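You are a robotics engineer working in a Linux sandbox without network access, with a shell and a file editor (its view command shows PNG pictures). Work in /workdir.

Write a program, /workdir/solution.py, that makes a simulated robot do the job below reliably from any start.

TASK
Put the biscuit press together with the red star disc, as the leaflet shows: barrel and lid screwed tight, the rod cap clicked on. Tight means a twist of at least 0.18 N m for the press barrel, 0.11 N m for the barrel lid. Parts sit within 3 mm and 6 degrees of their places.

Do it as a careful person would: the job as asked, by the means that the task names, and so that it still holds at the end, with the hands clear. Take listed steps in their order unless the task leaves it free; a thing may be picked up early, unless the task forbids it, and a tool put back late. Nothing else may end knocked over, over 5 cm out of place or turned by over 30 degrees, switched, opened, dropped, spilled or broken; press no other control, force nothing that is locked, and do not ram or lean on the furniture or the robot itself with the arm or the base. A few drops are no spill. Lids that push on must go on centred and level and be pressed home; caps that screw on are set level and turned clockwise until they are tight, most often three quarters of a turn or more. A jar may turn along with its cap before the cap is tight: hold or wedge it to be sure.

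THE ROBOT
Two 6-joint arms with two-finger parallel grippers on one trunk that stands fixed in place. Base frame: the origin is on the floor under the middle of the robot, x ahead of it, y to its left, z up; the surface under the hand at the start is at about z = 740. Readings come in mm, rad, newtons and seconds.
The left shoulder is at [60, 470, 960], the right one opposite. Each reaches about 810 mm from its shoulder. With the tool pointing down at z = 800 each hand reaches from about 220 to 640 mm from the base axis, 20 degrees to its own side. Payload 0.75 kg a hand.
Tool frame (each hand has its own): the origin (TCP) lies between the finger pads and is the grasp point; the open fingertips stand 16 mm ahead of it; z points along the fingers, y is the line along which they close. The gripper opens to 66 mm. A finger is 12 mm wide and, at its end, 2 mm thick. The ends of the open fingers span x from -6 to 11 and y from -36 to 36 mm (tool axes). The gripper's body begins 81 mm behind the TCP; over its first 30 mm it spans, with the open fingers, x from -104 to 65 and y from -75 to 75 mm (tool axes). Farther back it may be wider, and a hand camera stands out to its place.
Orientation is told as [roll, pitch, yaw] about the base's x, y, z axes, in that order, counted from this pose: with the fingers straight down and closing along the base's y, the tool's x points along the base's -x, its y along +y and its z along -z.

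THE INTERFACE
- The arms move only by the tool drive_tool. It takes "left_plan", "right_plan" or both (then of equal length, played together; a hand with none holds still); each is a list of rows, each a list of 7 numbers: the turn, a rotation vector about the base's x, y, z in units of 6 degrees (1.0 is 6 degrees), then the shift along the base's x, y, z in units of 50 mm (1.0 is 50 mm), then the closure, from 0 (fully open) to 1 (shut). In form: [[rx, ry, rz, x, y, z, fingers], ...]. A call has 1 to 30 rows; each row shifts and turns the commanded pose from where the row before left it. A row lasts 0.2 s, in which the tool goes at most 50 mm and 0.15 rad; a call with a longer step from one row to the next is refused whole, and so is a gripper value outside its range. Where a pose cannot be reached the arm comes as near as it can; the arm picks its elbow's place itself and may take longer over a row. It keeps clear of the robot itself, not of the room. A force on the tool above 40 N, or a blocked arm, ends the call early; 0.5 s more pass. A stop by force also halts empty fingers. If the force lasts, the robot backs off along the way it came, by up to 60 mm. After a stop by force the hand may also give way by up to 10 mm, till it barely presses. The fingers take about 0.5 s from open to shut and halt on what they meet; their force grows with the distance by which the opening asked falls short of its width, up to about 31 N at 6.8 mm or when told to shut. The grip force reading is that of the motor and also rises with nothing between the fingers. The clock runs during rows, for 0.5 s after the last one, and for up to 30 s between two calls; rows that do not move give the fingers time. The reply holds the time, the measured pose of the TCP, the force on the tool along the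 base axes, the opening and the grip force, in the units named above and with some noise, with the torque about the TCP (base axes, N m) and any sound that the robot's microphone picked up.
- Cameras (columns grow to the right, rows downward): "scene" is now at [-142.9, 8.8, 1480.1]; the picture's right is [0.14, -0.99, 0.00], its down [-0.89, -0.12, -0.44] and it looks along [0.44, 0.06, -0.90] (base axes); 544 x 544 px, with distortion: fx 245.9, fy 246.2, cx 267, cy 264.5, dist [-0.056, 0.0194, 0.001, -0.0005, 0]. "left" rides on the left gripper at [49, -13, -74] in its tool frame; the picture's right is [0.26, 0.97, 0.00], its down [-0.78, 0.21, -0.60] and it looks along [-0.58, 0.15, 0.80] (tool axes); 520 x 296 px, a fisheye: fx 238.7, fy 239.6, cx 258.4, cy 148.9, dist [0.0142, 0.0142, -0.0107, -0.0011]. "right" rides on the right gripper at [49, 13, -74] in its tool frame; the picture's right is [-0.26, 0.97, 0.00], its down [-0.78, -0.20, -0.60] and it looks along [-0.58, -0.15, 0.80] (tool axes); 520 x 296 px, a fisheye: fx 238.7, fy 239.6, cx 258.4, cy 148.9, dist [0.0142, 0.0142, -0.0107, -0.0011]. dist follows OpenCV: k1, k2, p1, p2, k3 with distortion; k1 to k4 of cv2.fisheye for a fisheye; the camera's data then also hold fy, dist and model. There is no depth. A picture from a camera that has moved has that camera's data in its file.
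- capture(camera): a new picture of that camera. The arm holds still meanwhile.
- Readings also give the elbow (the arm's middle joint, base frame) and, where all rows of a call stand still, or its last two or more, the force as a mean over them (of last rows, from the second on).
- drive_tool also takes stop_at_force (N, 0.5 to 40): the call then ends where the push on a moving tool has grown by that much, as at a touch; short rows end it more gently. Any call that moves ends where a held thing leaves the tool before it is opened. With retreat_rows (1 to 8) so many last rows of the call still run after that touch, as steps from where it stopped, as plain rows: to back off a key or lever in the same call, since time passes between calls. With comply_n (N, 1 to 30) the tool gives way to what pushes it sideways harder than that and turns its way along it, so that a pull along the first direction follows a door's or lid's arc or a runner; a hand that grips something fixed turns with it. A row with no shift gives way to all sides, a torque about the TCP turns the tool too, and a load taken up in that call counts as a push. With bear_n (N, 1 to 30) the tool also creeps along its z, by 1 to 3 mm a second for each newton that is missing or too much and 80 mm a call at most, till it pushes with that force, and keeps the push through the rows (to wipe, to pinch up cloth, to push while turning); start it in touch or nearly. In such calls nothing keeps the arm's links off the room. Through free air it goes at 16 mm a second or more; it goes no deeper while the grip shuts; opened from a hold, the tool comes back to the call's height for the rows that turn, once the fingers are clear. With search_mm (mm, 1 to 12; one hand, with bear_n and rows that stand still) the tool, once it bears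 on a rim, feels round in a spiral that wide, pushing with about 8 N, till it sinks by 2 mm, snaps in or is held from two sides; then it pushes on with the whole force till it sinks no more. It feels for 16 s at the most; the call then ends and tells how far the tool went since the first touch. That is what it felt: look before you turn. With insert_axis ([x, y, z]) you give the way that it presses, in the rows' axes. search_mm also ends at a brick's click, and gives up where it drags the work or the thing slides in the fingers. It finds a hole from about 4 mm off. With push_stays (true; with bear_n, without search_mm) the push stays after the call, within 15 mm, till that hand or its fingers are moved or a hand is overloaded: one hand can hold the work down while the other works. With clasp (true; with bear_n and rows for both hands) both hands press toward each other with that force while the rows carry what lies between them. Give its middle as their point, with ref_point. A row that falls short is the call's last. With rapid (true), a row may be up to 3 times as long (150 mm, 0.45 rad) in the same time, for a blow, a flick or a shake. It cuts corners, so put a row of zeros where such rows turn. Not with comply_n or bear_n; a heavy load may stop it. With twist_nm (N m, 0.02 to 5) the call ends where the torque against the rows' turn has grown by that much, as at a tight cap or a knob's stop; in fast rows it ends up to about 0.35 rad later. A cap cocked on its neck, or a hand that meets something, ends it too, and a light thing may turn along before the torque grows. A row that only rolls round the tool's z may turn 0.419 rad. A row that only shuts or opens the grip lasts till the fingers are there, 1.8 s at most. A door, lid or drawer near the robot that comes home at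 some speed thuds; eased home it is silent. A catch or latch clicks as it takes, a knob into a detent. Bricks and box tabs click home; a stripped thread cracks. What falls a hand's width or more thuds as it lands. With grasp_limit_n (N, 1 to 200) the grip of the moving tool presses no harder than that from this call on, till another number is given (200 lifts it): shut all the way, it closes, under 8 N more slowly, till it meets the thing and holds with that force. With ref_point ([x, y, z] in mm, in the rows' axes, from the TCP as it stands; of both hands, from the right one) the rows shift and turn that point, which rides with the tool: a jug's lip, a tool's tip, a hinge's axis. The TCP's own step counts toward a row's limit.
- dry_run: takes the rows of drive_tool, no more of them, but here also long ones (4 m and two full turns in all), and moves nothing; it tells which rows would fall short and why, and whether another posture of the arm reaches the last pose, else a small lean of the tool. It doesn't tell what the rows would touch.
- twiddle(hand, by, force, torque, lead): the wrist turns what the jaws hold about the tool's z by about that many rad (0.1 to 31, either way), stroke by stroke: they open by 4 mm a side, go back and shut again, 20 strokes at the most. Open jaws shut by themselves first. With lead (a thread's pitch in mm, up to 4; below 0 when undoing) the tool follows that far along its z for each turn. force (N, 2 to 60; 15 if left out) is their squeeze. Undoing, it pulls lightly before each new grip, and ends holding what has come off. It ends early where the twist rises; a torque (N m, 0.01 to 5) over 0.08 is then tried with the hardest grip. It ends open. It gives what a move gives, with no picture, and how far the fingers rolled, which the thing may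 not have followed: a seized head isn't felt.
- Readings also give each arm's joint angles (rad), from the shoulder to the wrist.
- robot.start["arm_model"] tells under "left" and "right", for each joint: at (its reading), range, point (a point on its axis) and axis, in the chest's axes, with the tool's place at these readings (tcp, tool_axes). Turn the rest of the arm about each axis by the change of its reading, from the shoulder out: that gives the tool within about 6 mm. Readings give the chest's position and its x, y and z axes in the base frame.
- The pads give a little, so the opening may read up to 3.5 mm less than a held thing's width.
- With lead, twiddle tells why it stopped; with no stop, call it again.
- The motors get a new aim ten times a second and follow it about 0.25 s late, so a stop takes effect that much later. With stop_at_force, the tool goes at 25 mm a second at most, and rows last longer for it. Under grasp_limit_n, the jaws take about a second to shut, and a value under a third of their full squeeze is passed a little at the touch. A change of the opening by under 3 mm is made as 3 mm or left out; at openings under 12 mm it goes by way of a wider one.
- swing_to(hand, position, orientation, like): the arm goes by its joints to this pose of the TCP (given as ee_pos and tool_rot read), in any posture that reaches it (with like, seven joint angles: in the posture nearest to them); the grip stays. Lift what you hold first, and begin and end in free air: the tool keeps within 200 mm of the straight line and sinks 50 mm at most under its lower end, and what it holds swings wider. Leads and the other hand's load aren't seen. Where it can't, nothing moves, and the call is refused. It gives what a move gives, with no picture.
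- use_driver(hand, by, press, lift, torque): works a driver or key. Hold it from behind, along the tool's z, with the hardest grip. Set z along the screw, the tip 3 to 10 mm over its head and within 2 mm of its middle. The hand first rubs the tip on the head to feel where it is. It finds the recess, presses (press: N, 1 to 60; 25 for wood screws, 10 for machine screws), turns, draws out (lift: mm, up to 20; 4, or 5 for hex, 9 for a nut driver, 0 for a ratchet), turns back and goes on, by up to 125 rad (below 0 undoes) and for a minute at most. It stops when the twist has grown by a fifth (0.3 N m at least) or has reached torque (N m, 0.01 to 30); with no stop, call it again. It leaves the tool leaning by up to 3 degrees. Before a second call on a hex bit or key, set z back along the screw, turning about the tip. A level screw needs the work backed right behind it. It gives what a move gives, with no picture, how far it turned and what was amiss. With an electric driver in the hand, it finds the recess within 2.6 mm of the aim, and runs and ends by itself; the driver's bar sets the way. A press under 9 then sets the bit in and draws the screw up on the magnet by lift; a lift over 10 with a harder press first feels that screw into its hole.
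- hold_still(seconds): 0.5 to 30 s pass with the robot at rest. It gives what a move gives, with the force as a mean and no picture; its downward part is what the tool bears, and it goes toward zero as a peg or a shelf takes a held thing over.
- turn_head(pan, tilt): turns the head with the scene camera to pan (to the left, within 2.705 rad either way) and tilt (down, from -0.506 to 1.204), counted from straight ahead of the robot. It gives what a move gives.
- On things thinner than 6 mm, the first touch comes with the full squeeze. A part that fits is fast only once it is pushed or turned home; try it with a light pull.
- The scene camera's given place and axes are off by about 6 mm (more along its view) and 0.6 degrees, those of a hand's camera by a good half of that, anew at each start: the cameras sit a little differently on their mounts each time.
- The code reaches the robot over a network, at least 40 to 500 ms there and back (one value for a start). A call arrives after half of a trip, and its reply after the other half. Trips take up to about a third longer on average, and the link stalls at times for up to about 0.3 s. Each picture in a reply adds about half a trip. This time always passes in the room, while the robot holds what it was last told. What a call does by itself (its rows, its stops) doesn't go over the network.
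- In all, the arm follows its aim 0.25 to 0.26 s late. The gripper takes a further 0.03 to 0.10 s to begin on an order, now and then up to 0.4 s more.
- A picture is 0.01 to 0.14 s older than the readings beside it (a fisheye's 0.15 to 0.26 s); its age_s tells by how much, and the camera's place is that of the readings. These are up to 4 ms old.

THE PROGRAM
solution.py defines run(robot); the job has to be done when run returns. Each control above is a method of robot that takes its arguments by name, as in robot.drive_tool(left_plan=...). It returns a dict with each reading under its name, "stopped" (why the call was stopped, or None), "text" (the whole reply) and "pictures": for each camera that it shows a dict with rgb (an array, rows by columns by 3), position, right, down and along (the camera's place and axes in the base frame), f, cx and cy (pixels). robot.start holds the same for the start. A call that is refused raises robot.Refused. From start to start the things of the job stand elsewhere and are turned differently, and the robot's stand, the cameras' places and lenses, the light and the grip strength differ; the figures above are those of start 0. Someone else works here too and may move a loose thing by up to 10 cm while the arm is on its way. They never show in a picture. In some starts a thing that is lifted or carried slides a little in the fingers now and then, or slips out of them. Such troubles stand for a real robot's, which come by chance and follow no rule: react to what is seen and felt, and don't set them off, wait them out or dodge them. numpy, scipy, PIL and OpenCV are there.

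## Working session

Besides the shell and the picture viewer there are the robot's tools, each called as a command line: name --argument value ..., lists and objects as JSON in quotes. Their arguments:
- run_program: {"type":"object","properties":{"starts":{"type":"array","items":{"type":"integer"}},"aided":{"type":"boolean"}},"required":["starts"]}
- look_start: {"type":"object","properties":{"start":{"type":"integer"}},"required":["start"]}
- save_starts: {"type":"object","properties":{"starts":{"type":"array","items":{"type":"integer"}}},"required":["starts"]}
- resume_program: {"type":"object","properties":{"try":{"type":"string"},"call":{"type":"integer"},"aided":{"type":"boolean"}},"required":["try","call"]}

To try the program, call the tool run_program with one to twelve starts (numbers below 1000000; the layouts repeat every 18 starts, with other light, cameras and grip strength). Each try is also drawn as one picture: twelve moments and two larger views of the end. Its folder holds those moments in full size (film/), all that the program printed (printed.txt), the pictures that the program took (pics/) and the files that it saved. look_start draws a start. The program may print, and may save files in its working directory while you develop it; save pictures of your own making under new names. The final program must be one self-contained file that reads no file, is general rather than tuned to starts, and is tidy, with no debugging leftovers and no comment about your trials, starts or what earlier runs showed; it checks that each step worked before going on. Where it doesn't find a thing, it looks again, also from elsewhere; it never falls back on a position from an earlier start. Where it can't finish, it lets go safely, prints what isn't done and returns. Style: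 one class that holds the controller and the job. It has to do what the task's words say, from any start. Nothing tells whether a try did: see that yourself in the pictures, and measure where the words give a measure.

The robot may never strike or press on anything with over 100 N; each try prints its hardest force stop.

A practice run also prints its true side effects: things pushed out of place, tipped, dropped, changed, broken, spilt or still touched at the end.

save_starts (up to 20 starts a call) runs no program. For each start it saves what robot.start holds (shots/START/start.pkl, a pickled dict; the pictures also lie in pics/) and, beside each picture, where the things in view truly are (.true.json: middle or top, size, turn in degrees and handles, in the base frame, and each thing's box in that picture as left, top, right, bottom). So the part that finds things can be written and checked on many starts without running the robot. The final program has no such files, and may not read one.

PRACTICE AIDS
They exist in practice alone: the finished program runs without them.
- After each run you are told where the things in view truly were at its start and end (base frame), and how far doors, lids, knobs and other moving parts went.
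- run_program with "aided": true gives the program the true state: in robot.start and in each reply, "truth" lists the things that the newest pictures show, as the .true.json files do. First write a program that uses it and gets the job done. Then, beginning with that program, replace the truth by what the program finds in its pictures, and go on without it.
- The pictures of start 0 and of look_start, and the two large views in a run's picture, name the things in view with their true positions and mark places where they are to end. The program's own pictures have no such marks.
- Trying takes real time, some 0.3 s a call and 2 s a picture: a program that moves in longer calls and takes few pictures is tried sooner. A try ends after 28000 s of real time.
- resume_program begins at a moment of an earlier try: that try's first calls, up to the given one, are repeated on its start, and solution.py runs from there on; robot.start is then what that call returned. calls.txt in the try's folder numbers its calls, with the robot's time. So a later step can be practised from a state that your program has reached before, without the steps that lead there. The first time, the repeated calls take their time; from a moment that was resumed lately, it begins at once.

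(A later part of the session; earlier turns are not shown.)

View /workdir/v/m.png

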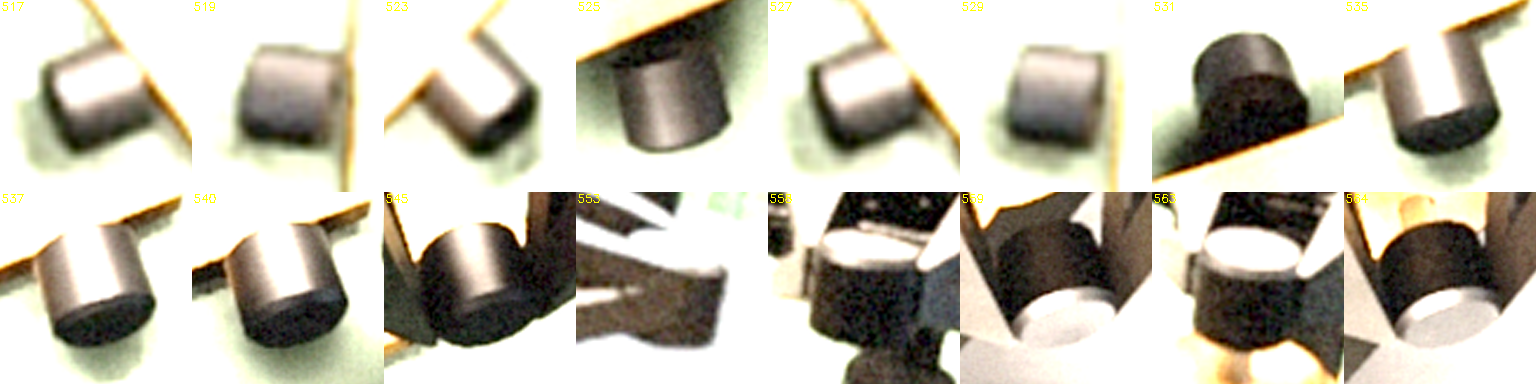

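```bash
cd /workdir; ls; wc -l src/*.py; cat mk.sh; cat src/a_head.py src/b_shapes.py
```

```text
__pycache__
base.py
calls.py
cam11.pkl
crops.py
d0.old
d0.txt
d1.old
d1.txt
dbg.py
dbg2.py
det.py
det.sh
dv.py
e1.py
e2.py
e3.py
e4.py
e5.py
e6.py
e7.py
ed.py
events.py
fing.py
fing2.py
fit0.py
ims0.pkl
ims1.pkl
kin2.py
lab.pkl
lab.py
lab2.py
lg.sh
mk.sh
mont.py
obs11.pkl
off.py
old
pics
plans.py
q1.py
q2.py
q3.py
q4.py
q5.py
q6.py
q7.py
replay.py
runs
sc.py
shots
show.py
solution.py
src
st.py
start0
stiff.py
t1.py
t2.py
t3.py
t4.py
t5.py
t6.py
t7.py
t8.py
t9.py
tab.py
trims.py
trims2.py
trims3.py
v
vis0.py
zoom.py
   156 src/a_head.py
   380 src/b_shapes.py
   329 src/c_est.py
   263 src/c_find.py
   154 src/d_motion.py
   135 src/e_plan.py
   376 src/f_job.py
   158 src/g_steps.py
   138 src/x_dev.py
  2089 total
#!/bin/bash
# mk.sh experiment.py  -> solution.py with the dev tail
cd /workdir; cat src/[a-l]_*.py src/x_dev.py $1 > solution.py; python3 -m py_compile solution.py
"""Assembles the biscuit press with two soft-jointed arms and their hand cameras."""
from itertools import chain, product
from types import SimpleNamespace as Record

import cv2
import numpy as np
from scipy.spatial import ConvexHull
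from scipy.spatial.transform import Rotation

HANDS = ("left", "right")
OTHER = {"left": "right", "right": "left"}
UP = np.array([0.0, 0.0, 1.0])
DEG = np.pi / 180
TABLE_Z = 740.0
BOARD_Z = 748.0
OPEN = 66.0
HOVER = 2.5  # how high a part is lined up over a mouth
STROKE = 2.6  # how far the wrist rolls either way
PLATE_X, PLATE_Z = 175.0, 846.0  # the front edge of the plate that carries the arms

# Arm geometry (mm, rad). Joints: waist, shoulder, elbow, forearm roll, wrist pitch, wrist roll.
UPPER_ARM, FOREARM, HAND_LENGTH, UPPER_ARM_RISE = 305.84, 300.0, 199.74, 1.3748
JOINT_LOW = np.array([-3.054, -1.815, 0.035, -3.054, -1.832, -3.054])
JOINT_HIGH = np.array([3.054, 1.221, 3.106, 3.054, 2.199, 3.054])
ZERO_ERROR = np.array([0.9, 0.9, 1.1, 2.5, 2.5, 2.5]) * DEG
JOINT_DRIFT = np.array([0.08, 0.2, 0.2, 0.3, 0.3, 0.2]) * DEG
SAG = np.array([0.0, -0.015, -0.008, 0.0, 0.001, 0.0])
STIFFNESS = np.array([100.0, 170.0, 230.0, 30.0, 60.0, 15.0])  # N m / rad
TOOL_DOWN = np.diag([-1.0, 1.0, -1.0])
END_TO_TOOL = np.array([[0.0, 0.0, 1.0], [0.0, 1.0, 0.0], [-1.0, 0.0, 0.0]])

LEAST_SCORE, GOOD_SCORE = 0.28, 0.4  # the share of a model's edge points that find an edge
MANY_POINTS = 80  # a fit with fewer edge points can't show that a part has moved
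LEAST_EVIDENCE, GOOD_EVIDENCE, SURE_EVIDENCE = 0.3, 0.42, 0.5
ATTEMPTS = 8


def unit(v):
    v = np.asarray(v, float)
    return v / (np.linalg.norm(v, axis=-1, keepdims=True) + 1e-12)


def turn(vector):
    return Rotation.from_rotvec(vector).as_matrix()


def turn_vector(matrix):
    return Rotation.from_matrix(matrix).as_rotvec()


def pose(rotation=np.eye(3), position=(0.0, 0.0, 0.0)):
    """Homogeneous transforms; both arguments may be stacks."""
    shape = np.broadcast_shapes(np.shape(rotation)[:-2], np.shape(position)[:-1])
    result = np.zeros(shape + (4, 4))
    result[..., :3, :3], result[..., :3, 3], result[..., 3, 3] = rotation, position, 1.0
    return result


def shift(x=0.0, y=0.0, z=0.0):
    return pose(position=(x, y, z))


def nudge(delta):
    """The transform of a small shift and turn, given as six numbers."""
    return pose(turn(delta[3:]), delta[:3])


def difference(a, b):
    """The six numbers that nudge pose a onto pose b."""
    gap = inverse(a) @ b
    return np.r_[gap[:3, 3], turn_vector(gap[:3, :3])]


def with_noise(information, covariance):
    """The information that is left of a measurement once noise is added to it."""
    return np.linalg.solve(np.eye(len(covariance)) + information @ covariance, information)


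def inverse(transform):
    back = np.swapaxes(transform[..., :3, :3], -1, -2)
    return pose(back, -(back @ transform[..., :3, 3:])[..., 0])


def carry(transform, points):
    return points @ np.swapaxes(transform[..., :3, :3], -1, -2) + transform[..., None, :3, 3]


def adjoint(transform):
    rotation = transform[:3, :3]
    lever = np.cross(transform[:3, 3], rotation.T).T
    return np.block([[rotation, lever], [np.zeros((3, 3)), rotation]])


def align(a, b):
    """The shortest rotation that takes direction a to direction b."""
    normal = np.cross(a, b)
    if np.linalg.norm(normal) < 1e-9:
        normal = np.cross(a, [0.6, 0.8, 0.0]) * 1e-9
    return turn(unit(normal * 1e9) * np.arctan2(np.linalg.norm(normal), np.dot(a, b)))


def angle(a, b):
    return np.arccos(np.clip((unit(a) * unit(b)).sum(-1), -1, 1))


def links(shoulder, q):
    """Elbow, wrist, tool pose and forearm axes for a stack of joint vectors."""
    q = np.asarray(q)
    upper = Rotation.from_euler("ZY", np.stack([q[..., 0], q[..., 1] - UPPER_ARM_RISE], -1))
    fore = Rotation.from_euler("ZY", np.stack([q[..., 0], q[..., 1] + q[..., 2] - np.pi / 2], -1))
    end = (fore * Rotation.from_euler("XYX", q[..., 3:])).as_matrix()
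    fore = fore.as_matrix()
    elbow = shoulder + UPPER_ARM * upper.as_matrix()[..., 0]
    wrist = elbow + FOREARM * fore[..., 0]
    return elbow, wrist, pose(end @ END_TO_TOOL, wrist + HAND_LENGTH * end[..., 0]), fore


def forward(shoulder, q):
    return links(shoulder, q)[2]


def joint_twists(shoulder, q):
    """6 x 6: the tool's twist about the base origin for a turn of each joint."""
    elbow, wrist, tool, fore = links(shoulder, q)
    pitch = turn(fore[:, 0] * q[3]) @ fore[:, 1]
    axes = np.array([UP, fore[:, 1], fore[:, 1], fore[:, 0], pitch, tool[:3, 2]])
    points = np.array([shoulder, shoulder, elbow, wrist, wrist, wrist])
    return np.vstack([np.cross(points, axes).T, axes.T])


def solve_arm(shoulder, tool):
    """Both wrist postures (..., 2, 6) for a stack of tool poses; the elbow is up."""
    arm = tool[..., :3, 3] - HAND_LENGTH * tool[..., :3, 2] - shoulder
    span = np.clip(np.linalg.norm(arm, axis=-1), 20, UPPER_ARM + FOREARM - 0.01)
    rise = np.arctan2(arm[..., 2], np.hypot(arm[..., 0], arm[..., 1]))
    upper = rise + np.arccos((span**2 + UPPER_ARM**2 - FOREARM**2) / (2 * span * UPPER_ARM))
    lower = rise - np.arccos((span**2 + FOREARM**2 - UPPER_ARM**2) / (2 * span * FOREARM))
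    waist = np.arctan2(arm[..., 1], arm[..., 0])
    fore = Rotation.from_euler("ZY", np.stack([waist, -lower], -1).reshape(-1, 2)).as_matrix()
    fore = fore.reshape(waist.shape + (3, 3))
    m = np.swapaxes(fore, -1, -2) @ tool[..., :3, :3] @ END_TO_TOOL.T
    big = [waist, UPPER_ARM_RISE - upper, np.pi / 2 - UPPER_ARM_RISE + upper - lower]
    postures = [big + [np.arctan2(s * m[..., 1, 0], -s * m[..., 2, 0]),
                       s * np.arccos(np.clip(m[..., 0, 0], -1, 1)),
                       np.arctan2(s * m[..., 0, 1], s * m[..., 0, 2])] for s in (1, -1)]
    return np.stack([np.stack(p, -1) for p in postures], -2)


def dead_band(shoulder, q):
    """How far each joint's aim must lead it before friction lets it move."""
    elbow, wrist, tool, _ = links(shoulder, q)
    masses = 0.6 * elbow + 0.75 * wrist + 0.7 * (tool[..., :3, 3] - 110 * tool[..., :3, 2])
    load = 9.81e-3 * np.linalg.norm((masses - 2.05 * shoulder)[..., :2], axis=-1)
    band = np.zeros(np.shape(q)) + [1.9, 4.5, 6.3, 1.8, 2.6, 1.0]
    band[..., 1] += 2.1 * load
    return band * 1e-3


# The hand in its own frame. A finger's y counts from half the opening.
FINGER = np.array([(-1.3, 0, 16.5), (8.4, 0, 16.5), (-1.3, 2, 16.5), (8.4, 2, 16.5),
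                   (-28, 7, -58), (27, 7, -58), (-28, 29, -58), (27, 33, -56),
                   (-25, 7, -74), (25, 7, -74), (-25, 28, -74), (25, 28, -74)], float)
FINGER_EDGES = np.array([[(8.14, 1.93, 17.5), (16.81, 19.76, -25)],
                         [(-1.17, 0.15, 15), (-21.67, 5.79, -42)]])
HAND_BOXES = np.array([[(-25, -76, -105), (25, 76, -72)], [(25, -24, -90), (66, 24, -68)],
                       [(-118, -24, -152), (-25, 24, -95)], [(-42, -42, -245), (42, 42, -105)]], float)
CAMERA_MOUNTS = {
    hand: pose(Rotation.from_matrix(np.array([[-0.2558 * s, 0.9667, 0.0], [-0.7758, -0.2052 * s, -0.5967],
                                              [-0.5768, -0.1527 * s, 0.8025]]).T).as_matrix(),
               (48.56, 12.85 * s, -74.0))
    for hand, s in zip(HANDS, (-1, 1))}

# All parts are turned shapes: (radius, height, whether the corner shows as an edge), anticlockwise.
FOOT = [(0, 0, 0), (42, 0, 1), (42, 2.5, 1), (27.5, 16.5, 1), (27.5, 40, 1), (24.5, 40, 1), (24.5, 30, 0),
        (23.2, 30, 0), (23.2, 82.6, 1), (25.5, 82.6, 1), (25.5, 109.8, 1), (23.2, 109.8, 1)]
PROFILES = {name: np.array(corners, float) for name, corners in {
    "ring": [(19, 0, 0), (42, 0, 1), (42, 2.5, 1), (27.5, 16.5, 1), (27.5, 40, 1), (24.5, 40, 1),
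             (24.5, 18.2, 1), (19, 15.7, 1)],
    "disc": [(0, 0, 0), (22.9, 0.5, 1), (22.7, 7.8, 1), (0, 8, 0)],
    "barrel": [(20.7, 0, 1), (23.2, 0, 1), (23.2, 54.6, 1), (25.5, 54.6, 1), (25.5, 81.8, 1),
               (23.2, 81.8, 1), (23.2, 100, 1), (20.7, 100, 1)],
    "piston": [(0, 0, 0), (20, 0, 1), (20, 13, 1), (11, 13, 1), (11, 38, 1), (7.7, 38, 1), (5, 35.4, 1),
               (5, 10, 0), (0, 10, 0)],
    "rod": [(0, 0, 0), (5, 0, 1), (5, 125.5, 1), (3.3, 125.5, 1), (3.3, 159, 1), (0, 159, 0)],
    "socket": [(5.5, 0, 0), (11, 0, 1), (11, 30, 1), (5.5, 30, 0)],
    "racked rod": [(0, 0, 0), (11, 0, 1), (11, 30, 1), (5, 30, 0), (5, 125.5, 1), (3.3, 125.5, 1), (3.3, 159, 1),
                   (0, 159, 0)],
    "lid": [(24.5, 0, 1), (27.5, 0, 1), (27.5, 20, 1), (5.4, 20, 1), (5.4, 16, 0), (24.5, 16, 0)],
    "grip": [(3.6, 0, 1), (19, 0, 1), (23, 4, 1), (23, 20, 1), (19, 24, 1), (3.6, 24, 1)],
    "cap": [(3.6, 0, 0), (10, 0, 1), (10, 15, 1), (9, 16, 1), (0, 16, 0), (0, 10, 0), (3.6, 10, 0)],
    "open press": FOOT + [(23.2, 128, 1), (20.7, 128, 1), (20.7, 28, 0), (0, 28, 0)],
    "closed press": FOOT + [(23.2, 116, 0), (27.5, 116, 1), (27.5, 136, 1), (5.4, 136, 1), (5.4, 28, 0), (0, 28, 0)],
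    "plunger": [(0, 0, 0), (5, 0, 1), (5, 126, 0), (19, 126, 1), (23, 130, 1), (23, 146, 1), (19, 150, 1),
                (3.3, 150, 1), (3.3, 159, 1), (0, 159, 0)],
}.items()}
PROFILES["blue disc"] = PROFILES["yellow disc"] = PROFILES["disc"]
RADIUS = {name: profile[:, 0].max() for name, profile in PROFILES.items()}
HEIGHT = {name: profile[:, 1].max() for name, profile in PROFILES.items()}


def box_corners(box):
    return np.array([(x, y, z) for x in box[:, 0] for y in box[:, 1] for z in box[:, 2]])


def hand_pieces(width):
    """The corners of the convex pieces of a hand, the two fingers first."""
    finger = FINGER + (0, width / 2, 0)
    return [finger, finger * (1, -1, 1)] + [box_corners(box) for box in HAND_BOXES]


def outline(profile, eye, pitch):
    """Points, tangents and outward normals along a part's rims and contours, `pitch` rad apart as seen from eye."""
    corners = profile[:, :2]
    sides = np.roll(corners, -1, axis=0) - corners
    facing = unit(sides[:, ::-1] * (1, -1))
    rows = []
    for i, (r, z, shows) in enumerate(profile):
        if shows:
            spacing = pitch * max(np.linalg.norm(eye - z * UP), 40)
            around = np.linspace(0, 2 * np.pi, max(12, int(2 * np.pi * r / spacing)), endpoint=False)
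            normal = unit(facing[i] + facing[i - 1])
            rows += [(a, r, z, 0, 0, 1, *normal) for a in around]
        if sides[i, 1] > 1 and r > 0:
            cosine = (r - facing[i, 1] / facing[i, 0] * (eye[2] - z)) / (np.hypot(*eye[:2]) + 1e-6)
            if abs(cosine) < 1:
                count = max(1, int(angle(eye - z * UP, eye - (z + sides[i, 1]) * UP) / pitch))
                along = corners[i] + sides[i] * ((np.arange(count) + 0.5) / count)[:, None]
                for a in np.arctan2(eye[1], eye[0]) + np.arccos(cosine) * np.array([-1, 1]):
                    rows += [(a, *point, *unit(sides[i]), 0, *facing[i]) for point in along]
    a, r, z, dr, dz, da, nr, nz = np.array(rows).T[..., None]
    out, side = np.hstack([np.cos(a), np.sin(a), 0 * a]), np.hstack([-np.sin(a), np.cos(a), 0 * a])
    return r * out + z * UP, dr * out + dz * UP + da * side, nr * out + nz * UP


def behind_part(profile, points, eye):
    """Which points (in the part's frame) the part hides from eye."""
    ray = (eye - points)[:, None]
    corners = profile[:, :2]
    sides = np.roll(corners, -1, axis=0) - corners
    climb = np.where(np.abs(ray[..., 2]) < 1e-3, 1e-3, ray[..., 2])
    first, rate = (corners[:, 1] - points[:, 2:]) / climb, sides[:, 1] / climb
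    start = points[:, None, :2] + first[..., None] * ray[..., :2]
    step = rate[..., None] * ray[..., :2]
    a = (step**2).sum(-1) - sides[:, 0]**2 + 1e-12
    b = (start * step).sum(-1) - corners[:, 0] * sides[:, 0]
    square = b * b - a * ((start**2).sum(-1) - corners[:, 0]**2)
    along = (np.sqrt(np.abs(square)) * np.array([-1, 1])[:, None, None] - b) / a
    distance = first + along * rate
    return ((square > 0) & (along > 0) & (along < 1) & (distance > 0) & (distance < 1)).any((0, 2))


def behind_piece(corners, points, eye, margin):
    """Which points a convex piece, grown by margin, hides from eye."""
    planes = ConvexHull(corners).equations
    height = points @ planes[:, :3].T + planes[:, 3] - margin
    rate = (eye - points) @ planes[:, :3].T + 1e-12
    enter = np.where(rate < 0, -height / rate, 0).max(1, initial=0)
    return enter < np.where(rate > 0, -height / rate, 1).min(1, initial=1)


def project(picture, points):
    """Pixels of points given in the camera's frame."""
    x, y, z = np.moveaxis(points, -1, 0)
    k = picture.dist
    if picture.model == "fisheye":
        r = np.hypot(x, y) + 1e-9
        off = np.arctan2(r, z)
        scale = off * np.polyval([*k[::-1], 1], off * off) / r
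        u, v = x * scale, y * scale
    else:
        x, y = x / z, y / z
        r2 = x * x + y * y
        scale = np.polyval([k[4], k[1], k[0], 1], r2)
        u = x * scale + 2 * k[2] * x * y + k[3] * (r2 + 2 * x * x)
        v = y * scale + k[2] * (r2 + 2 * y * y) + 2 * k[3] * x * y
    return np.stack([u * picture.f + picture.cx, v * picture.fy + picture.cy], -1)


def sample(image, pixels, border=cv2.BORDER_REPLICATE):
    pixels = pixels.astype(np.float32)
    return cv2.remap(image, pixels[..., 0], pixels[..., 1], cv2.INTER_CUBIC, borderMode=border)


def in_picture(picture, pixels):
    size = np.array(picture.rgb.shape[1::-1])
    inside = ((pixels > 3) & (pixels < size - 4)).all(-1)
    return inside & (np.linalg.norm(pixels - (picture.cx, picture.cy), axis=-1) < 255)


def find_edges(image):
    """A smoothed copy of an image, its thinned edges, and coarse and fine edge maps for 12 directions."""
    smooth = cv2.GaussianBlur(image.astype(np.float32), (0, 0), 0.7)
    toned = 20 * np.sqrt(smooth + 8)
    dx, dy = cv2.Sobel(toned, -1, 1, 0) / 8, cv2.Sobel(toned, -1, 0, 1) / 8
    xx, xy, yy = (dx * dx).sum(2), (dx * dy).sum(2), (dy * dy).sum(2)
    way = 0.5 * np.arctan2(2 * xy, xx - yy)
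    power = 0.5 * (xx + yy + np.hypot(xx - yy, 2 * xy))
    rows, columns = np.indices(power.shape, dtype=np.float32)
    edges = power / (power + 49)
    for side in (-1, 1):
        edges *= power >= cv2.remap(power, columns + side * np.cos(way), rows + side * np.sin(way), 1)
    layers = [edges * np.exp(-(np.sin(way - k * np.pi / 12) / 0.28)**2 / 2) for k in range(12)]
    maps = [np.array([np.minimum(cv2.GaussianBlur(layer, (0, 0), width) * 2.5 * width, 1) for layer in layers])
            for width in (2.2, 1.0)]
    return {"smooth": smooth, "edges": edges, "maps": maps}


def develop(shot):
    """A picture with its given pose and its edges."""
    axes = Rotation.from_matrix(np.array([shot["right"], shot["down"], shot["along"]]).T)
    return Record(**shot, **find_edges(shot["rgb"]), given=pose(axes.as_matrix(), shot["position"]),
                  red=None, filtered=False, classes=None)


def red_only(picture):
    """The picture as seen through a filter that leaves only the edges of red things."""
    if picture.red is None:
        redness = np.maximum(picture.rgb @ np.array([[0.7], [-1.4], [0.7]]) + 60, 50)
        picture.red = Record(**{**vars(picture), **find_edges(np.repeat(redness, 3, axis=2)), "filtered": True})
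    return picture.red


def edge_candidates(picture, pixels, normals, reach):
    """Offsets and weights of the colour steps found along each normal."""
    steps = np.arange(-reach - 1, reach + 1.01, 0.25)
    line = pixels[:, None] + normals[:, None] * steps[:, None]
    across = normals[:, None, ::-1] * (1, -1)
    colours = sum(sample(picture.smooth, line + side * across) for side in (-1, 0, 1)) / 3
    slope = np.linalg.norm(colours[:, 4:] - colours[:, :-4], axis=2)
    before, here, after = slope[:, :-2], slope[:, 1:-1], slope[:, 2:]
    peak = (here > before) & (here >= after)
    offsets = steps[3:-3] + 0.125 * peak * (before - after) / np.minimum(before + after - 2 * here, -1e-6)
    return offsets, peak * here**2 / (here**2 + 12**2)


def skin(profile, spacing=7.0):
    """Points all over a part's surface."""
    corners = profile[:, :2]
    rings = np.vstack([np.linspace(a, b, int(np.linalg.norm(b - a) / spacing) + 1, endpoint=False)
                       for a, b in zip(corners, np.roll(corners, -1, axis=0))])
    return np.array([(r * np.cos(a), r * np.sin(a), z) for r, z in rings
                     for a in np.linspace(0, 2 * np.pi, int(2 * np.pi * r / spacing) + 1, endpoint=False)])


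def circle(radius, height):
    around = np.arange(12) * np.pi / 6
    return np.stack([radius * np.cos(around), radius * np.sin(around), 0 * around + height], -1)


def drum(radius, low, high):
    return np.vstack([circle(radius, low), circle(radius, high)])


def grasp_pose(hold, spin, lean):
    """Tool poses in a part's frame for a way of holding it."""
    spin, lean = np.broadcast_arrays(spin, lean)
    rotation = turn(spin[..., None] * UP) @ TOOL_DOWN @ turn(lean[..., None] * (0, 1, 0))
    return pose(rotation, hold.height * UP) @ shift(*-hold.point)


def spread_at(pivot, spread):
    """The covariance of a small move that is given by its six spreads in a frame `pivot`."""
    return adjoint(pivot) @ np.diag(np.square(spread)) @ adjoint(pivot).T


def slack(sideways, along, tilt, height=0.0):
    """The covariance of a part's move: across and along its axis, and by degrees about a point on that axis."""
    return spread_at(shift(z=height), [sideways, sideways, along, tilt * DEG, tilt * DEG, 1e-3])


def free_play(name):
    return slack(1.5, 1.5, 2, HEIGHT.get(name, 0) / 2)


def ramp(values, zero, one):
    return np.clip((values - zero) / (one - zero), 0, 1)


def table_colour(picture):
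    """The colour of the table, which is the greenest large thing in the work area."""
    pixels = project(picture, carry(inverse(picture.given), GROUND[30:250:3, 35:-35:3].reshape(-1, 3)))
    colours = sample(picture.smooth, pixels[in_picture(picture, pixels)][None])[0]
    colours = colours[colours[:, 1] > 0.4 * np.percentile(colours[:, 1], 80)]
    order = np.argsort(colours[:, 1] / (colours[:, 0] + 1))
    return np.median(colours[order[int(0.7 * len(order)):int(0.9 * len(order))]], 0)


def colour_classes(picture, table):
    """How much each pixel looks like each colour, judged against the table's."""
    r, g, b = np.moveaxis(np.log((picture.smooth + 4) / (table + 4)), -1, 0)
    warm, cold = r - g, b - g
    grey = ramp(warm, 0.02, 0.07) * ramp(warm, 0.45, 0.28) * ramp(cold, -0.01, 0.05)
    yellow = ramp(cold + 0.8 * np.abs(warm), -0.06, -0.14) * ramp(g, -0.3, 0.0)
    dark = ramp(g, -0.8, -1.3)
    return {"table": ramp(np.hypot(warm, cold), 0.11, 0.06) * (1 - dark),
            "wood": ramp(warm, 0.03, 0.09) * ramp(cold, 0.0, -0.05) * (1 - dark),
            "metal": np.maximum(grey, dark), "white": grey * ramp(g, -0.3, 0.0), "hole": ramp(g, 0.25, -0.4),
            "black": np.maximum(grey * ramp(g, 0.0, -0.15), dark), "yellow": yellow,
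            "red": ramp(warm, 0.45, 0.7) * ramp(cold, -0.35, -0.15),
            "teal": ramp(warm, -0.15, -0.3) * ramp(cold, 0.45, 0.3),
            "blue": ramp(cold, 0.3, 0.5) * ramp(warm, 0.0, -0.1),
            "brown": ramp(warm, 0.25, 0.38) * ramp(cold, -0.12, -0.25) * ramp(g, 0.15, -0.1)}


def cover(picture, pieces):
    """The mask of the pixels that convex pieces cover; their corners are given in the camera's frame."""
    mask = np.zeros(picture.rgb.shape[:2], np.uint8)
    for corners in pieces:
        points = np.linspace(corners[:, None], corners[None], 5).reshape(-1, 3)
        pixels = project(picture, points[points[:, 2] > 1]).round().astype(np.int32)
        if len(pixels):
            cv2.fillConvexPoly(mask, cv2.convexHull(pixels), 1)
    return mask


def part_pieces(name, seen):
    corners = PROFILES[name][:, :2]
    return [carry(seen, np.vstack([circle(*a), circle(*b)])) for a, b in zip(corners, corners[1:]) if b[1] > a[1]]


def grown(mask, pixels):
    return cv2.dilate(mask, np.ones((2 * pixels + 1,) * 2, np.uint8))


def blur(plan, radius):
    return cv2.GaussianBlur(plan.astype(np.float32), (0, 0), radius / CELL)


def spacing_from(point):
    """How far each cell of the ground is from a point, seen from above."""
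    return np.linalg.norm((GROUND - point)[..., :2], axis=-1)


def resting_axes(tilts):
    """Directions that a part's axis may have, for tilts from the vertical in degrees."""
    return [np.array([np.sin(tilt) * np.cos(a), np.sin(tilt) * np.sin(a), np.cos(tilt)])
            for tilt in np.array(tilts) * DEG
            for a in np.linspace(0, 2 * np.pi, 1 + int(13 * np.sin(tilt)), endpoint=False)]


def resting_poses(name, spot):
    """The ways in which a part can be put down at a spot."""
    poses = [] if name == "rod" else [shift(*spot)]
    if name in ("barrel", "rod"):
        poses += [pose(align(UP, axis), spot + RADIUS[name] * UP) @ shift(z=-HEIGHT[name] / 2)
                  for axis in unit(circle(1, 0))]
    return poses


def squeeze_of_star(picture, ring):
    """How much longer than wide the disc's star looks on the plane of its place; `ring` is in the camera's frame."""
    face = np.stack(np.meshgrid(*[np.arange(-20, 20.1, 0.5)] * 2, [28.0]), -1)[:, :, 0]
    red = sample(picture.smooth[..., 0], project(picture, carry(ring, face)))
    around = cv2.morphologyEx(red, cv2.MORPH_CLOSE, cv2.getStructuringElement(cv2.MORPH_ELLIPSE, (37, 37)))
    darkness = ramp(red / (around + 1), 0.7, 0.5) * (np.linalg.norm(face[..., :2], axis=-1) < 17) + 1e-9
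    narrow, wide = np.linalg.eigvalsh(np.cov(face[..., :2].reshape(-1, 2).T, aweights=darkness.ravel()))
    return np.sqrt(wide / narrow)


CELL = 2.0
GROUND = np.stack(np.broadcast_arrays(np.arange(200, 780, CELL)[:, None], np.arange(-520, 520, CELL), TABLE_Z), -1)
LEAFLET = np.array([(0, -210, 0), (0, 210, 0), (96.5, 210, 265), (96.5, -210, 265)])
SKINS = {name: skin(profile) for name, profile in PROFILES.items()}
SKINS["leaflet"] = np.vstack([np.linspace(np.linspace(*LEAFLET[:2], 43), np.linspace(*LEAFLET[:1:-1], 43), 29)
                              .reshape(-1, 3) + (depth, 0, 0) for depth in (-2, 30, 70)])

# How each part is spotted: the colour of a patch on it, the share of the patch that shows it, the patch's
# radius and extent, and the tilts to try.
MARKS = {name: Record(colour=colour, share=share, radius=radius, low=low, high=high, tilts=tilts)
         for name, (colour, share, radius, low, high, tilts) in {
             "disc": ("red", 0.55, 22, 0, 8, (0,)),
             "blue disc": ("blue", 0.55, 22, 0, 8, (0,)),
             "yellow disc": ("yellow", 0.55, 22, 0, 8, (0,)),
             "barrel": ("teal", 0.28, 19, 60, 77, (90, 0, 180)),
             "lid": ("teal", 0.55, 26, 0, 20, (0, 18, 180)),
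             "ring": ("metal", 0.5, 30, 0, 36, (0,)),
             "piston": ("white", 0.55, 16, 2, 22, (0, 22, 105, 180)),
             "racked rod": ("brown", 0.55, 10, 0, 28, (0,)),
             "grip": ("wood", 0.55, 21, 2, 24, (0, 26)),
             "cap": ("black", 0.45, 9, 1, 15, (0, 28, 90)),
             "rod": ("metal", 0.55, 4, 20, 120, (90, 0)),
             "open press": ("teal", 0.28, 19, 88, 105, (0,)),
             "closed press": ("teal", 0.55, 24, 116, 136, (0,)),
         }.items()}
AT_THE_START = list(MARKS)[:10]

SPINS = np.arange(0, 360, 15) * DEG
FLAT_LEANS = (-12, 0, -24, 12)
STEEP_LEANS = (0, -12, 12, -24, 24, -36, 36, -48, 48, -60, 60)
SIDE_LEANS = (-75, 75, -90, 90, -105, 105, -120, 120)


def way_to_hold(radius, height, point, standoff, leans):
    """The pads meet a radius at a height on the part's axis, at a point of the tool; the best lean is first."""
    return Record(radius=radius, height=height, point=np.array(point, float), standoff=standoff, leans=leans)


# The holds with which a part can be put in its place.
HOLDS = {
    "ring": [way_to_hold(27.5, 32, (3, 0, 6), 24, STEEP_LEANS)],
    "disc": [way_to_hold(23, 5.2, (3.5, 0, 14.5), 12, (0, -8, 8))],
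    "barrel": [way_to_hold(25.5, 64, (3, 0, 7), 40, (60, 50, -60, 72, -50, -72, 85, -85, -36, -24, -12, 0))],
    "piston": [way_to_hold(11, 31, (3, 0, 9), 22, FLAT_LEANS + SIDE_LEANS[:6])],
    "rod": [way_to_hold(3.3, 140, (3, 0, 6), 32, (12, 6, 0, 18, 24, -6, 32, -12, 40)),
            way_to_hold(3.3, 134, (3.5, 0, 13.5), 25, (-60, 60) + SIDE_LEANS[:4])],
    "lid": [way_to_hold(27.5, 14, (2, 0, 9), 20, FLAT_LEANS)],
    "grip": [way_to_hold(23, 14, (3, 0, 9), 24, FLAT_LEANS)],
    "cap": [way_to_hold(10, 10, (3, 0, 11), 18, FLAT_LEANS + (-62, 62) + SIDE_LEANS[:4])],
    "open press": [way_to_hold(25.5, 96, (3, 0, 7), 40, (-48, -60, 48, 60, -36, 36))],
    "closed press": [way_to_hold(27.5, 126, (3, 0, 7), 40, (-48, -60, 48, 60, -36, 36))],
}
SCREWING_HOLDS = {"barrel": way_to_hold(23.2, 88, (1.5, 0, 15), 24, (0,)),
                  "lid": way_to_hold(27.5, 10, (1.5, 0, 15), 22, (0,))}
OVER_THE_CAP = way_to_hold(10, 23, (3.5, 0, 16.5), 10, (0,))
OVER_THE_DISC = way_to_hold(3, 44, (3.5, 0, 16.5), 14, (0,))
SPARE_HOLDS = {name: [way_to_hold(hold.radius, hold.height, hold.point, hold.standoff, STEEP_LEANS + SIDE_LEANS)
                      for hold in holds] for name, holds in HOLDS.items()}
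SPARE_HOLDS["barrel"] += [way_to_hold(23.2, height, (3, 0, 7), 40, SIDE_LEANS[:6]) for height in (42, 28, 16, 90)]

# Heights of each part's underside over the ring's foot: where it comes onto the press, the lowest that the
# hand takes it, and the range in which it sits; then the degrees by which it may lean there, and its play.
SEATS = {name: Record(entry=entry, end=end, low=low, high=high, lean=lean * DEG, play=play)
         for name, (entry, end, low, high, lean, play) in {
             "disc": (40, 37, 12, 34, 12, slack(0.4, 0.3, 0.6, 4)),
             "barrel": (40, 35, 25, 38, 8, slack(0.25, 0.3, 0.4, 6)),
             "piston": (128, 106, 25, 120, 9, slack(0.3, 0.8, 0.9, 6)),
             "rod": (150, 41, 37, 45, 4, slack(0.12, 0.4, 0.9, -7)),
             "lid": (200, 124, 113, 127.5, 8, slack(0.25, 0.3, 0.5, 6)),
             "grip": (200, 167, 163, 171.5, 8, slack(0.2, 0.4, 0.6, 12)),
             "cap": (200, 191, 187, 198, 8, slack(0.25, 0.4, 0.6, 8)),
         }.items()}
STANDING = slack(1.5, 0.07, 0.1)
BEARINGS = np.array([85, 40, 125]) * DEG  # from ahead toward its own side: where a hand watches from
SEARCH = [np.zeros(2)] * 2 + [np.sqrt(k) * np.array([np.cos(2.4 * k), np.sin(2.4 * k)]) for k in range(1, 8)]
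SURVEY = ((300, 230, -6), (340, 230, 14), (300, 70, 0), (370, 340, 12), (380, 80, 20), (300, 340, -10),
          (270, 140, -18), (430, 220, 28))
```

```bash
cd /workdir; cat src/c_est.py
```

```text
class PressAssembler:
    """The controller and the job.

    A Kalman filter holds the joints' zero errors, the cameras' mounts and the pose of every part.
    It is fed by fitting the parts' outlines to the edges in the hand cameras' pictures.
    """

    def __init__(self, robot):
        self.robot = robot
        self.random = np.random.default_rng(1)
        self.covariance = np.zeros((0, 0))
        self.arms, self.bodies = {}, {}
        self.bare_table, self.table_colours = None, {}
        self.base, self.base_placed, self.snapped = "ring", False, False
        for hand, side in zip(HANDS, (-1, 1)):
            start = robot.start
            self.arms[hand] = Record(
                shoulder=np.add(start["arm_model"][hand]["point"][1], start["chest position"]),
                signs=np.array([side, 1, 1, side, 1, side]), q=None, aim=None, bias=SAG.copy(),
                closure=0.0, hold=None, error=np.zeros(12), at=self.add_states(np.r_[ZERO_ERROR, JOINT_DRIFT]))
            self.put(hand + " camera", hand, CAMERA_MOUNTS[hand], np.diag([3.5] * 3 + [0.3 * DEG] * 3)**2)
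        self.read(robot.start)
        for arm in self.arms.values():
            arm.aim = arm.q

    # ---- Estimation

    def add_states(self, spread):
        first = len(self.covariance)
        self.covariance = np.pad(self.covariance, (0, len(spread)))
        self.covariance[first:, first:] = np.diag(np.square(spread))
        return slice(first, first + len(spread))

    def put(self, name, parent, local, doubt, play=None):
        """Forgets what was known of a body and sets it at a pose in its parent's frame.

        Its play is the covariance of a small move that it may make unnoticed.
        """
        at = self.bodies[name].at if name in self.bodies else self.add_states(np.zeros(6))
        self.covariance[at] = self.covariance[:, at] = 0
        self.bodies[name] = Record(parent=parent, local=local, at=at, evidence=0, views={},
                                   play=free_play(name) if play is None else play)
        self.loosen(name, doubt)

    def loosen(self, name, doubt):
        at = self.bodies[name].at
        self.covariance[at, at] += doubt

    def frame(self, name):
        """A frame's pose in the base frame, and its twist for a change of each state."""
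        twists = np.zeros((6, len(self.covariance)))
        if name is None:
            return np.eye(4), twists
        if name in HANDS:
            arm = self.arms[name]
            q = arm.q + arm.error[:6] + arm.error[6:]
            twists[:, arm.at] = np.tile(joint_twists(arm.shoulder, q), 2)
            return forward(arm.shoulder, q), twists
        body = self.bodies[name]
        parent, twists = self.frame(body.parent)
        twists[:, body.at] += adjoint(parent @ body.local)
        return parent @ body.local, twists

    def where(self, name):
        return self.frame(name)[0]

    def relative(self, name, reference):
        """A body's pose seen from another frame, and how each state shifts and turns it."""
        (body, body_twists), (origin, origin_twists) = self.frame(name), self.frame(reference)
        return inverse(origin) @ body, adjoint(inverse(body)) @ (body_twists - origin_twists)

    def attach(self, name, parent):
        """Lets a body ride on another frame from now on."""
        body = self.bodies[name]
        body.local, sensitivity = self.relative(name, parent)
        change = np.eye(len(self.covariance))
        change[body.at] = sensitivity
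        self.covariance = change @ self.covariance @ change.T
        body.parent = parent

    def merge(self, names, whole):
        """From now on some parts are one body, which has the frame of the first."""
        self.bodies[whole], *_ = [self.bodies.pop(name) for name in names]
        self.bodies[whole].views = {}
        for name in self.riders(names[0]):
            self.bodies[name].parent = whole
        if self.base in names:
            self.base = whole

    def riders(self, parent):
        return [name for name, body in self.bodies.items() if body.parent == parent and name in PROFILES]

    def stack(self):
        return [self.base] + self.riders(self.base)

    def middle(self, name):
        return carry(self.where(name), UP[None] * HEIGHT[name] / 2)[0]

    def correct(self, name, reference, measured, information):
        """Fuses a measurement of a body's pose in a reference frame."""
        total = np.zeros(len(self.covariance))
        for _ in range(3):
            expected, sensitivity = self.relative(name, reference)
            spread = self.covariance @ sensitivity.T
            gain = spread @ np.linalg.solve(np.eye(6) + information @ sensitivity @ spread, information)
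            step = gain @ (difference(expected, measured) + sensitivity @ total) - total
            total += step
            for arm in self.arms.values():
                arm.error += step[arm.at]
            for body in self.bodies.values():
                body.local = body.local @ nudge(step[body.at])
        self.covariance -= gain @ spread.T
        self.covariance = (self.covariance + self.covariance.T) / 2

    def read(self, reply):
        """Takes in a reply's readings; the finer tool pose sharpens the coarse joint angles."""
        self.reply = reply
        self.snapped |= "snap" in str(reply.get("heard"))
        for hand, arm in self.arms.items():
            q = np.delete(reply[hand + "_joint angles"], 2) * arm.signs
            tool = pose(Rotation.from_euler("xyz", reply[hand + "_tool_rot"]).as_matrix() @ TOOL_DOWN,
                        reply[hand + "_ee_pos"])
            q = self.refine_joints(hand, q, tool)
            if arm.q is not None:
                keep = np.ones(len(self.covariance))
                keep[arm.at][6:] = np.exp(-max(np.abs(q - arm.q).max() - 0.003, 0) / 1.2)
                arm.error *= keep[arm.at]
                self.covariance *= np.outer(keep, keep)
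                self.covariance[arm.at, arm.at][6:, 6:] += np.diag(JOINT_DRIFT**2 * (1 - keep[arm.at][6:]**2))
            arm.q, arm.width = q, reply[hand + "_width"]

    def refine_joints(self, hand, q, tool):
        shoulder = self.arms[hand].shoulder
        near = forward(shoulder, q)
        weights = np.array([1, 1, 1, 250, 250, 250])
        rates = weights[:, None] * (adjoint(inverse(near)) @ joint_twists(shoulder, q))
        gap = weights * difference(near, tool)
        return q + np.linalg.solve(rates.T @ rates + 2e3 * np.eye(6), rates.T @ gap)

    # ---- Vision

    def take_picture(self, hand, shot=None):
        picture = develop(shot or self.robot.capture(camera=hand)["pictures"][hand])
        arm = self.arms[hand]
        arm.q = self.refine_joints(hand, arm.q, picture.given @ inverse(CAMERA_MOUNTS[hand]))
        picture.hand, picture.camera = hand, hand + " camera"
        return picture

    def blockers(self, name, reference, hand=None):
        """The parts and the hands' pieces that may hide a part, in a reference frame."""
        origin = inverse(self.where(reference))
        parts = [(PROFILES[other], inverse(origin @ self.where(other)))
                 for other in self.bodies if other in PROFILES and other != name]
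        pieces = []
        for side, arm in self.arms.items():
            own = hand_pieces(arm.width)[:2 if side == hand else None]
            pieces += [(carry(origin @ self.where(side), corners), 1.2 if side == hand else 2.5)
                       for corners in own]
        return parts, pieces

    def model_edges(self, picture, name, seen, blockers):
        """The visible edge points of a body at pose `seen`: pixels, normals and pixel rates."""
        if name in PROFILES:
            eye = inverse(seen)[:3, 3]
            points, tangents, outward = outline(PROFILES[name], eye, 2 / picture.f)
            clear = ~behind_part(PROFILES[name], points + 0.2 * outward, eye)
            if picture.filtered:  # only the silhouette is left
                clear &= ~behind_part(PROFILES[name], points + 0.2 * outward, 2 * points - eye)
            points, tangents, outward = points[clear], tangents[clear], outward[clear]
        else:
            ends = np.stack([LEAFLET, np.roll(LEAFLET, 1, axis=0)], 1)
            if name in HANDS:
                ends = FINGER_EDGES + (0, self.arms[name].width / 2, 0)
                ends = np.concatenate([ends, ends * (1, -1, 1)])
            points = np.linspace(ends[:, 0], ends[:, 1], 62)[1:-1].reshape(-1, 3)
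            tangents, outward = np.tile(unit(ends[:, 1] - ends[:, 0]), (60, 1)), 0
        if name not in HANDS:
            lifted = carry(seen, points + 0.3 * outward)
            hidden = np.zeros(len(points), bool)
            for profile, into in blockers[0]:
                hidden |= behind_part(profile, carry(into, lifted), into[:3, 3])
            for corners, margin in blockers[1]:
                hidden |= behind_piece(corners, lifted, np.zeros(3), margin)
            points, tangents = points[~hidden], tangents[~hidden]
        pixels = project(picture, carry(seen, points))
        inside = in_picture(picture, pixels)
        points, tangents, pixels = points[inside], tangents[inside], pixels[inside]
        rates = np.stack([project(picture, carry(seen, points + 0.05 * axis)) - pixels
                          for axis in np.eye(3)], -1) / 0.05
        normals = unit((rates @ tangents[..., None])[..., 0])[:, ::-1] * (-1, 1)
        return pixels, normals, np.concatenate([rates, np.cross(points[:, None], rates)], -1)

    def search(self, picture, edges, covariance):
        """The few likely pose changes that lay the model's edges best on the picture's."""
        some = self.random.permutation(len(edges[0]))[:150]
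        pixels, normals, rates = (values[some] for values in edges)
        variances, axes = np.linalg.eigh(covariance)
        basis = axes * np.sqrt(np.maximum(variances, 0))
        rates = rates @ basis
        across = (normals[..., None] * rates).sum(1)
        local = np.linalg.cholesky(np.linalg.inv(across.T @ across / len(across) + 2 * np.eye(6)))
        layer = np.round(np.arctan2(normals[:, 1], normals[:, 0]) * 12 / np.pi).astype(int) % 12

        def merit(trials, level):
            maps = picture.maps[level]
            u, v = (np.clip(pixels[:, i] + trials @ rates[:, i].T + 0.5, 0, maps.shape[2 - i] - 1).astype(int)
                    for i in (0, 1))
            return maps[layer, v, u].mean(-1) - 0.004 * (trials**2).sum(-1)

        trials = 1.1 * self.random.normal(size=(4000, 6))
        trials[0] = 0
        trials = trials[np.argsort(-merit(trials, 0))[:30]]
        for level, size in ((0, 1.2), (0, 0.8), (0, 0.6), (1, 0.6), (1, 0.4), (1, 0.3)):
            near = trials[:, None] + size * self.random.normal(size=(len(trials), 30, 6)) @ local.T
            near[:, 0] = trials
            merits = merit(near, level)
            trials = near[np.arange(len(near)), merits.argmax(1)]
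        chosen = []
        for trial in trials[np.argsort(-merits.max(1))]:
            if all(np.abs(across @ (trial - other)).max() > 1.5 for other in chosen):
                chosen.append(trial)
        return [basis @ trial for trial in chosen[:3]]

    def match(self, picture, name, expected, covariance):
        """Fits a body to the picture near its expected pose; None if too little of it can show."""
        if name == "disc" and name not in self.riders(self.base):  # the ring mirrors its red
            picture = red_only(picture)
        blockers = self.blockers(name, picture.camera, picture.hand)
        edges = self.model_edges(picture, name, expected, blockers)
        if len(edges[0]) < 15:
            return None
        prior = np.linalg.inv(covariance)
        fits = []
        for change in self.search(picture, edges, covariance):
            seen = expected @ nudge(change)
            for reach in (3, 2, 2):
                pixels, normals, rates = self.model_edges(picture, name, seen, blockers)
                if len(pixels) < 15:
                    break
                rates = (normals[..., None] * rates).sum(1)
                offsets, weights = edge_candidates(picture, pixels, normals, reach)
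                pull, step = prior @ difference(seen, expected), np.zeros(6)
                for noise in np.geomspace(reach / 2.5, 0.5, 6):
                    votes = weights * np.exp(-((offsets - (rates @ step)[:, None]) / noise)**2 / 2)
                    trust = (votes.sum(1) + 0.15) * noise**2
                    information = (rates.T * votes.sum(1) / trust) @ rates
                    step = np.linalg.solve(information + prior,
                                           rates.T @ ((votes * offsets).sum(1) / trust) + pull)
                seen = seen @ nudge(step)
            else:
                away = difference(expected, seen)
                score = votes.max(1).sum() / (max(len(votes), 0.8 * len(edges[0])) + 8)
                fits.append(Record(pose=seen, information=information, score=score, count=len(votes), pixels=pixels,
                                   normals=normals, support=votes.max(1), merit=score - 0.004 * away @ prior @ away))
        return max(fits, key=lambda fit: fit.merit, default=None)

    def sight_edges(self, picture, name, size, turn_size):
        """Fits the straight edges of the open fingers or the leaflet, which are good to a shift and a turn."""
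        expected, sensitivity = self.relative(name, picture.camera)
        floor = np.diag([size] * 3 + [turn_size] * 3)**2
        fit = self.match(picture, name, expected, sensitivity @ self.covariance @ sensitivity.T + floor)
        self.last_fit = fit
        if fit and fit.score > 0.5 and fit.count > 50:
            self.correct(name, picture.camera, fit.pose, with_noise(fit.information, floor))

    def track(self, picture, name):
        """Fits a part where it is thought to be, and farther off only if it fits clearly better there."""
        body = self.bodies[name]
        expected, sensitivity = self.relative(name, picture.camera)
        doubt = sensitivity @ self.covariance @ sensitivity.T
        view = self.same_view(picture, name, expected)
        best, best_merit = None, -np.inf
        for size, handicap in ((0.3, 0), (1.2, 0.05), (4, 0.1)):
            fit = self.match(picture, name, expected, doubt + size**2 * body.play)
            if fit and fit.merit - handicap > best_merit and (best is None or fit.count >= MANY_POINTS):
                best, best_merit = fit, fit.merit - handicap
            if best is None or best.count < MANY_POINTS or best.score > (0.88 * view.score if view else 0.55):
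                break
        self.last_fit = best
        return best

    def same_view(self, picture, name, seen):
        """The last view of a part by this camera, if it was from about the same place."""
        view, eye = self.bodies[name].views.get(picture.hand), inverse(seen)[:3, 3]
        return view if view and np.linalg.norm(eye - view.eye) < 0.1 * np.linalg.norm(eye) else None

    def observe(self, picture, name):
        """Updates a part from a picture. False if it should show but doesn't, None if it can't show."""
        fit = self.track(picture, name)
        if fit and fit.score > LEAST_SCORE and self.fuse(picture, name, fit):
            return True
        return False if fit and fit.count > 60 else None

    def fuse(self, picture, name, fit):
        """Takes in a fit, unless it can't be right. One that comes as a surprise means that the part has strayed.

        A fit's errors stay the same as long as the viewpoint does, so they are states of the filter too.
        """
        body, image = self.bodies[name], f"{name} in the {picture.camera}"
        middle = adjoint(shift(z=HEIGHT[name] / 2))
        eye = inverse(fit.pose)[:3, 3]
        sight = eye - UP * HEIGHT[name] / 2
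        pixel = np.linalg.norm(sight) / picture.f
        noise = np.diag([0.2 * pixel] * 3 + [0.005 + 0.5 * pixel / max(RADIUS[name], HEIGHT[name] / 2)] * 3)**2
        noise[:3, :3] += np.outer(sight, sight) * (0.003 + 0.4 * pixel / max(RADIUS[name], 10))**2
        noise = middle @ noise @ middle.T + 2 * np.linalg.inv(fit.information + np.linalg.inv(4 * free_play(name)))
        if not self.same_view(picture, name, fit.pose):
            self.put(image, name, np.eye(4), noise)
            body.views[picture.hand] = Record(eye=eye, score=fit.score)
        view = body.views[picture.hand]
        view.score += 0.5 * (fit.score - view.score)
        information = with_noise(fit.information, 0.15 * noise)
        expected, sensitivity = self.relative(image, picture.camera)
        away, before = difference(expected, fit.pose), self.covariance.copy()
        for size in (0.3, 0.8, 2, 5, 12)[:None if fit.count >= MANY_POINTS else 2]:
            surprise = away @ with_noise(information, sensitivity @ self.covariance @ sensitivity.T) @ away
            fit.surprise = getattr(fit, 'surprise', surprise)
            if surprise < 25:
                self.correct(image, picture.camera, fit.pose, information)
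                return True
            self.loosen(name, size**2 * body.play)
        self.covariance = before
        return False

    def look(self, hand, names):
        picture = self.take_picture(hand)
        return {name: self.observe(picture, name) for name in names}
```

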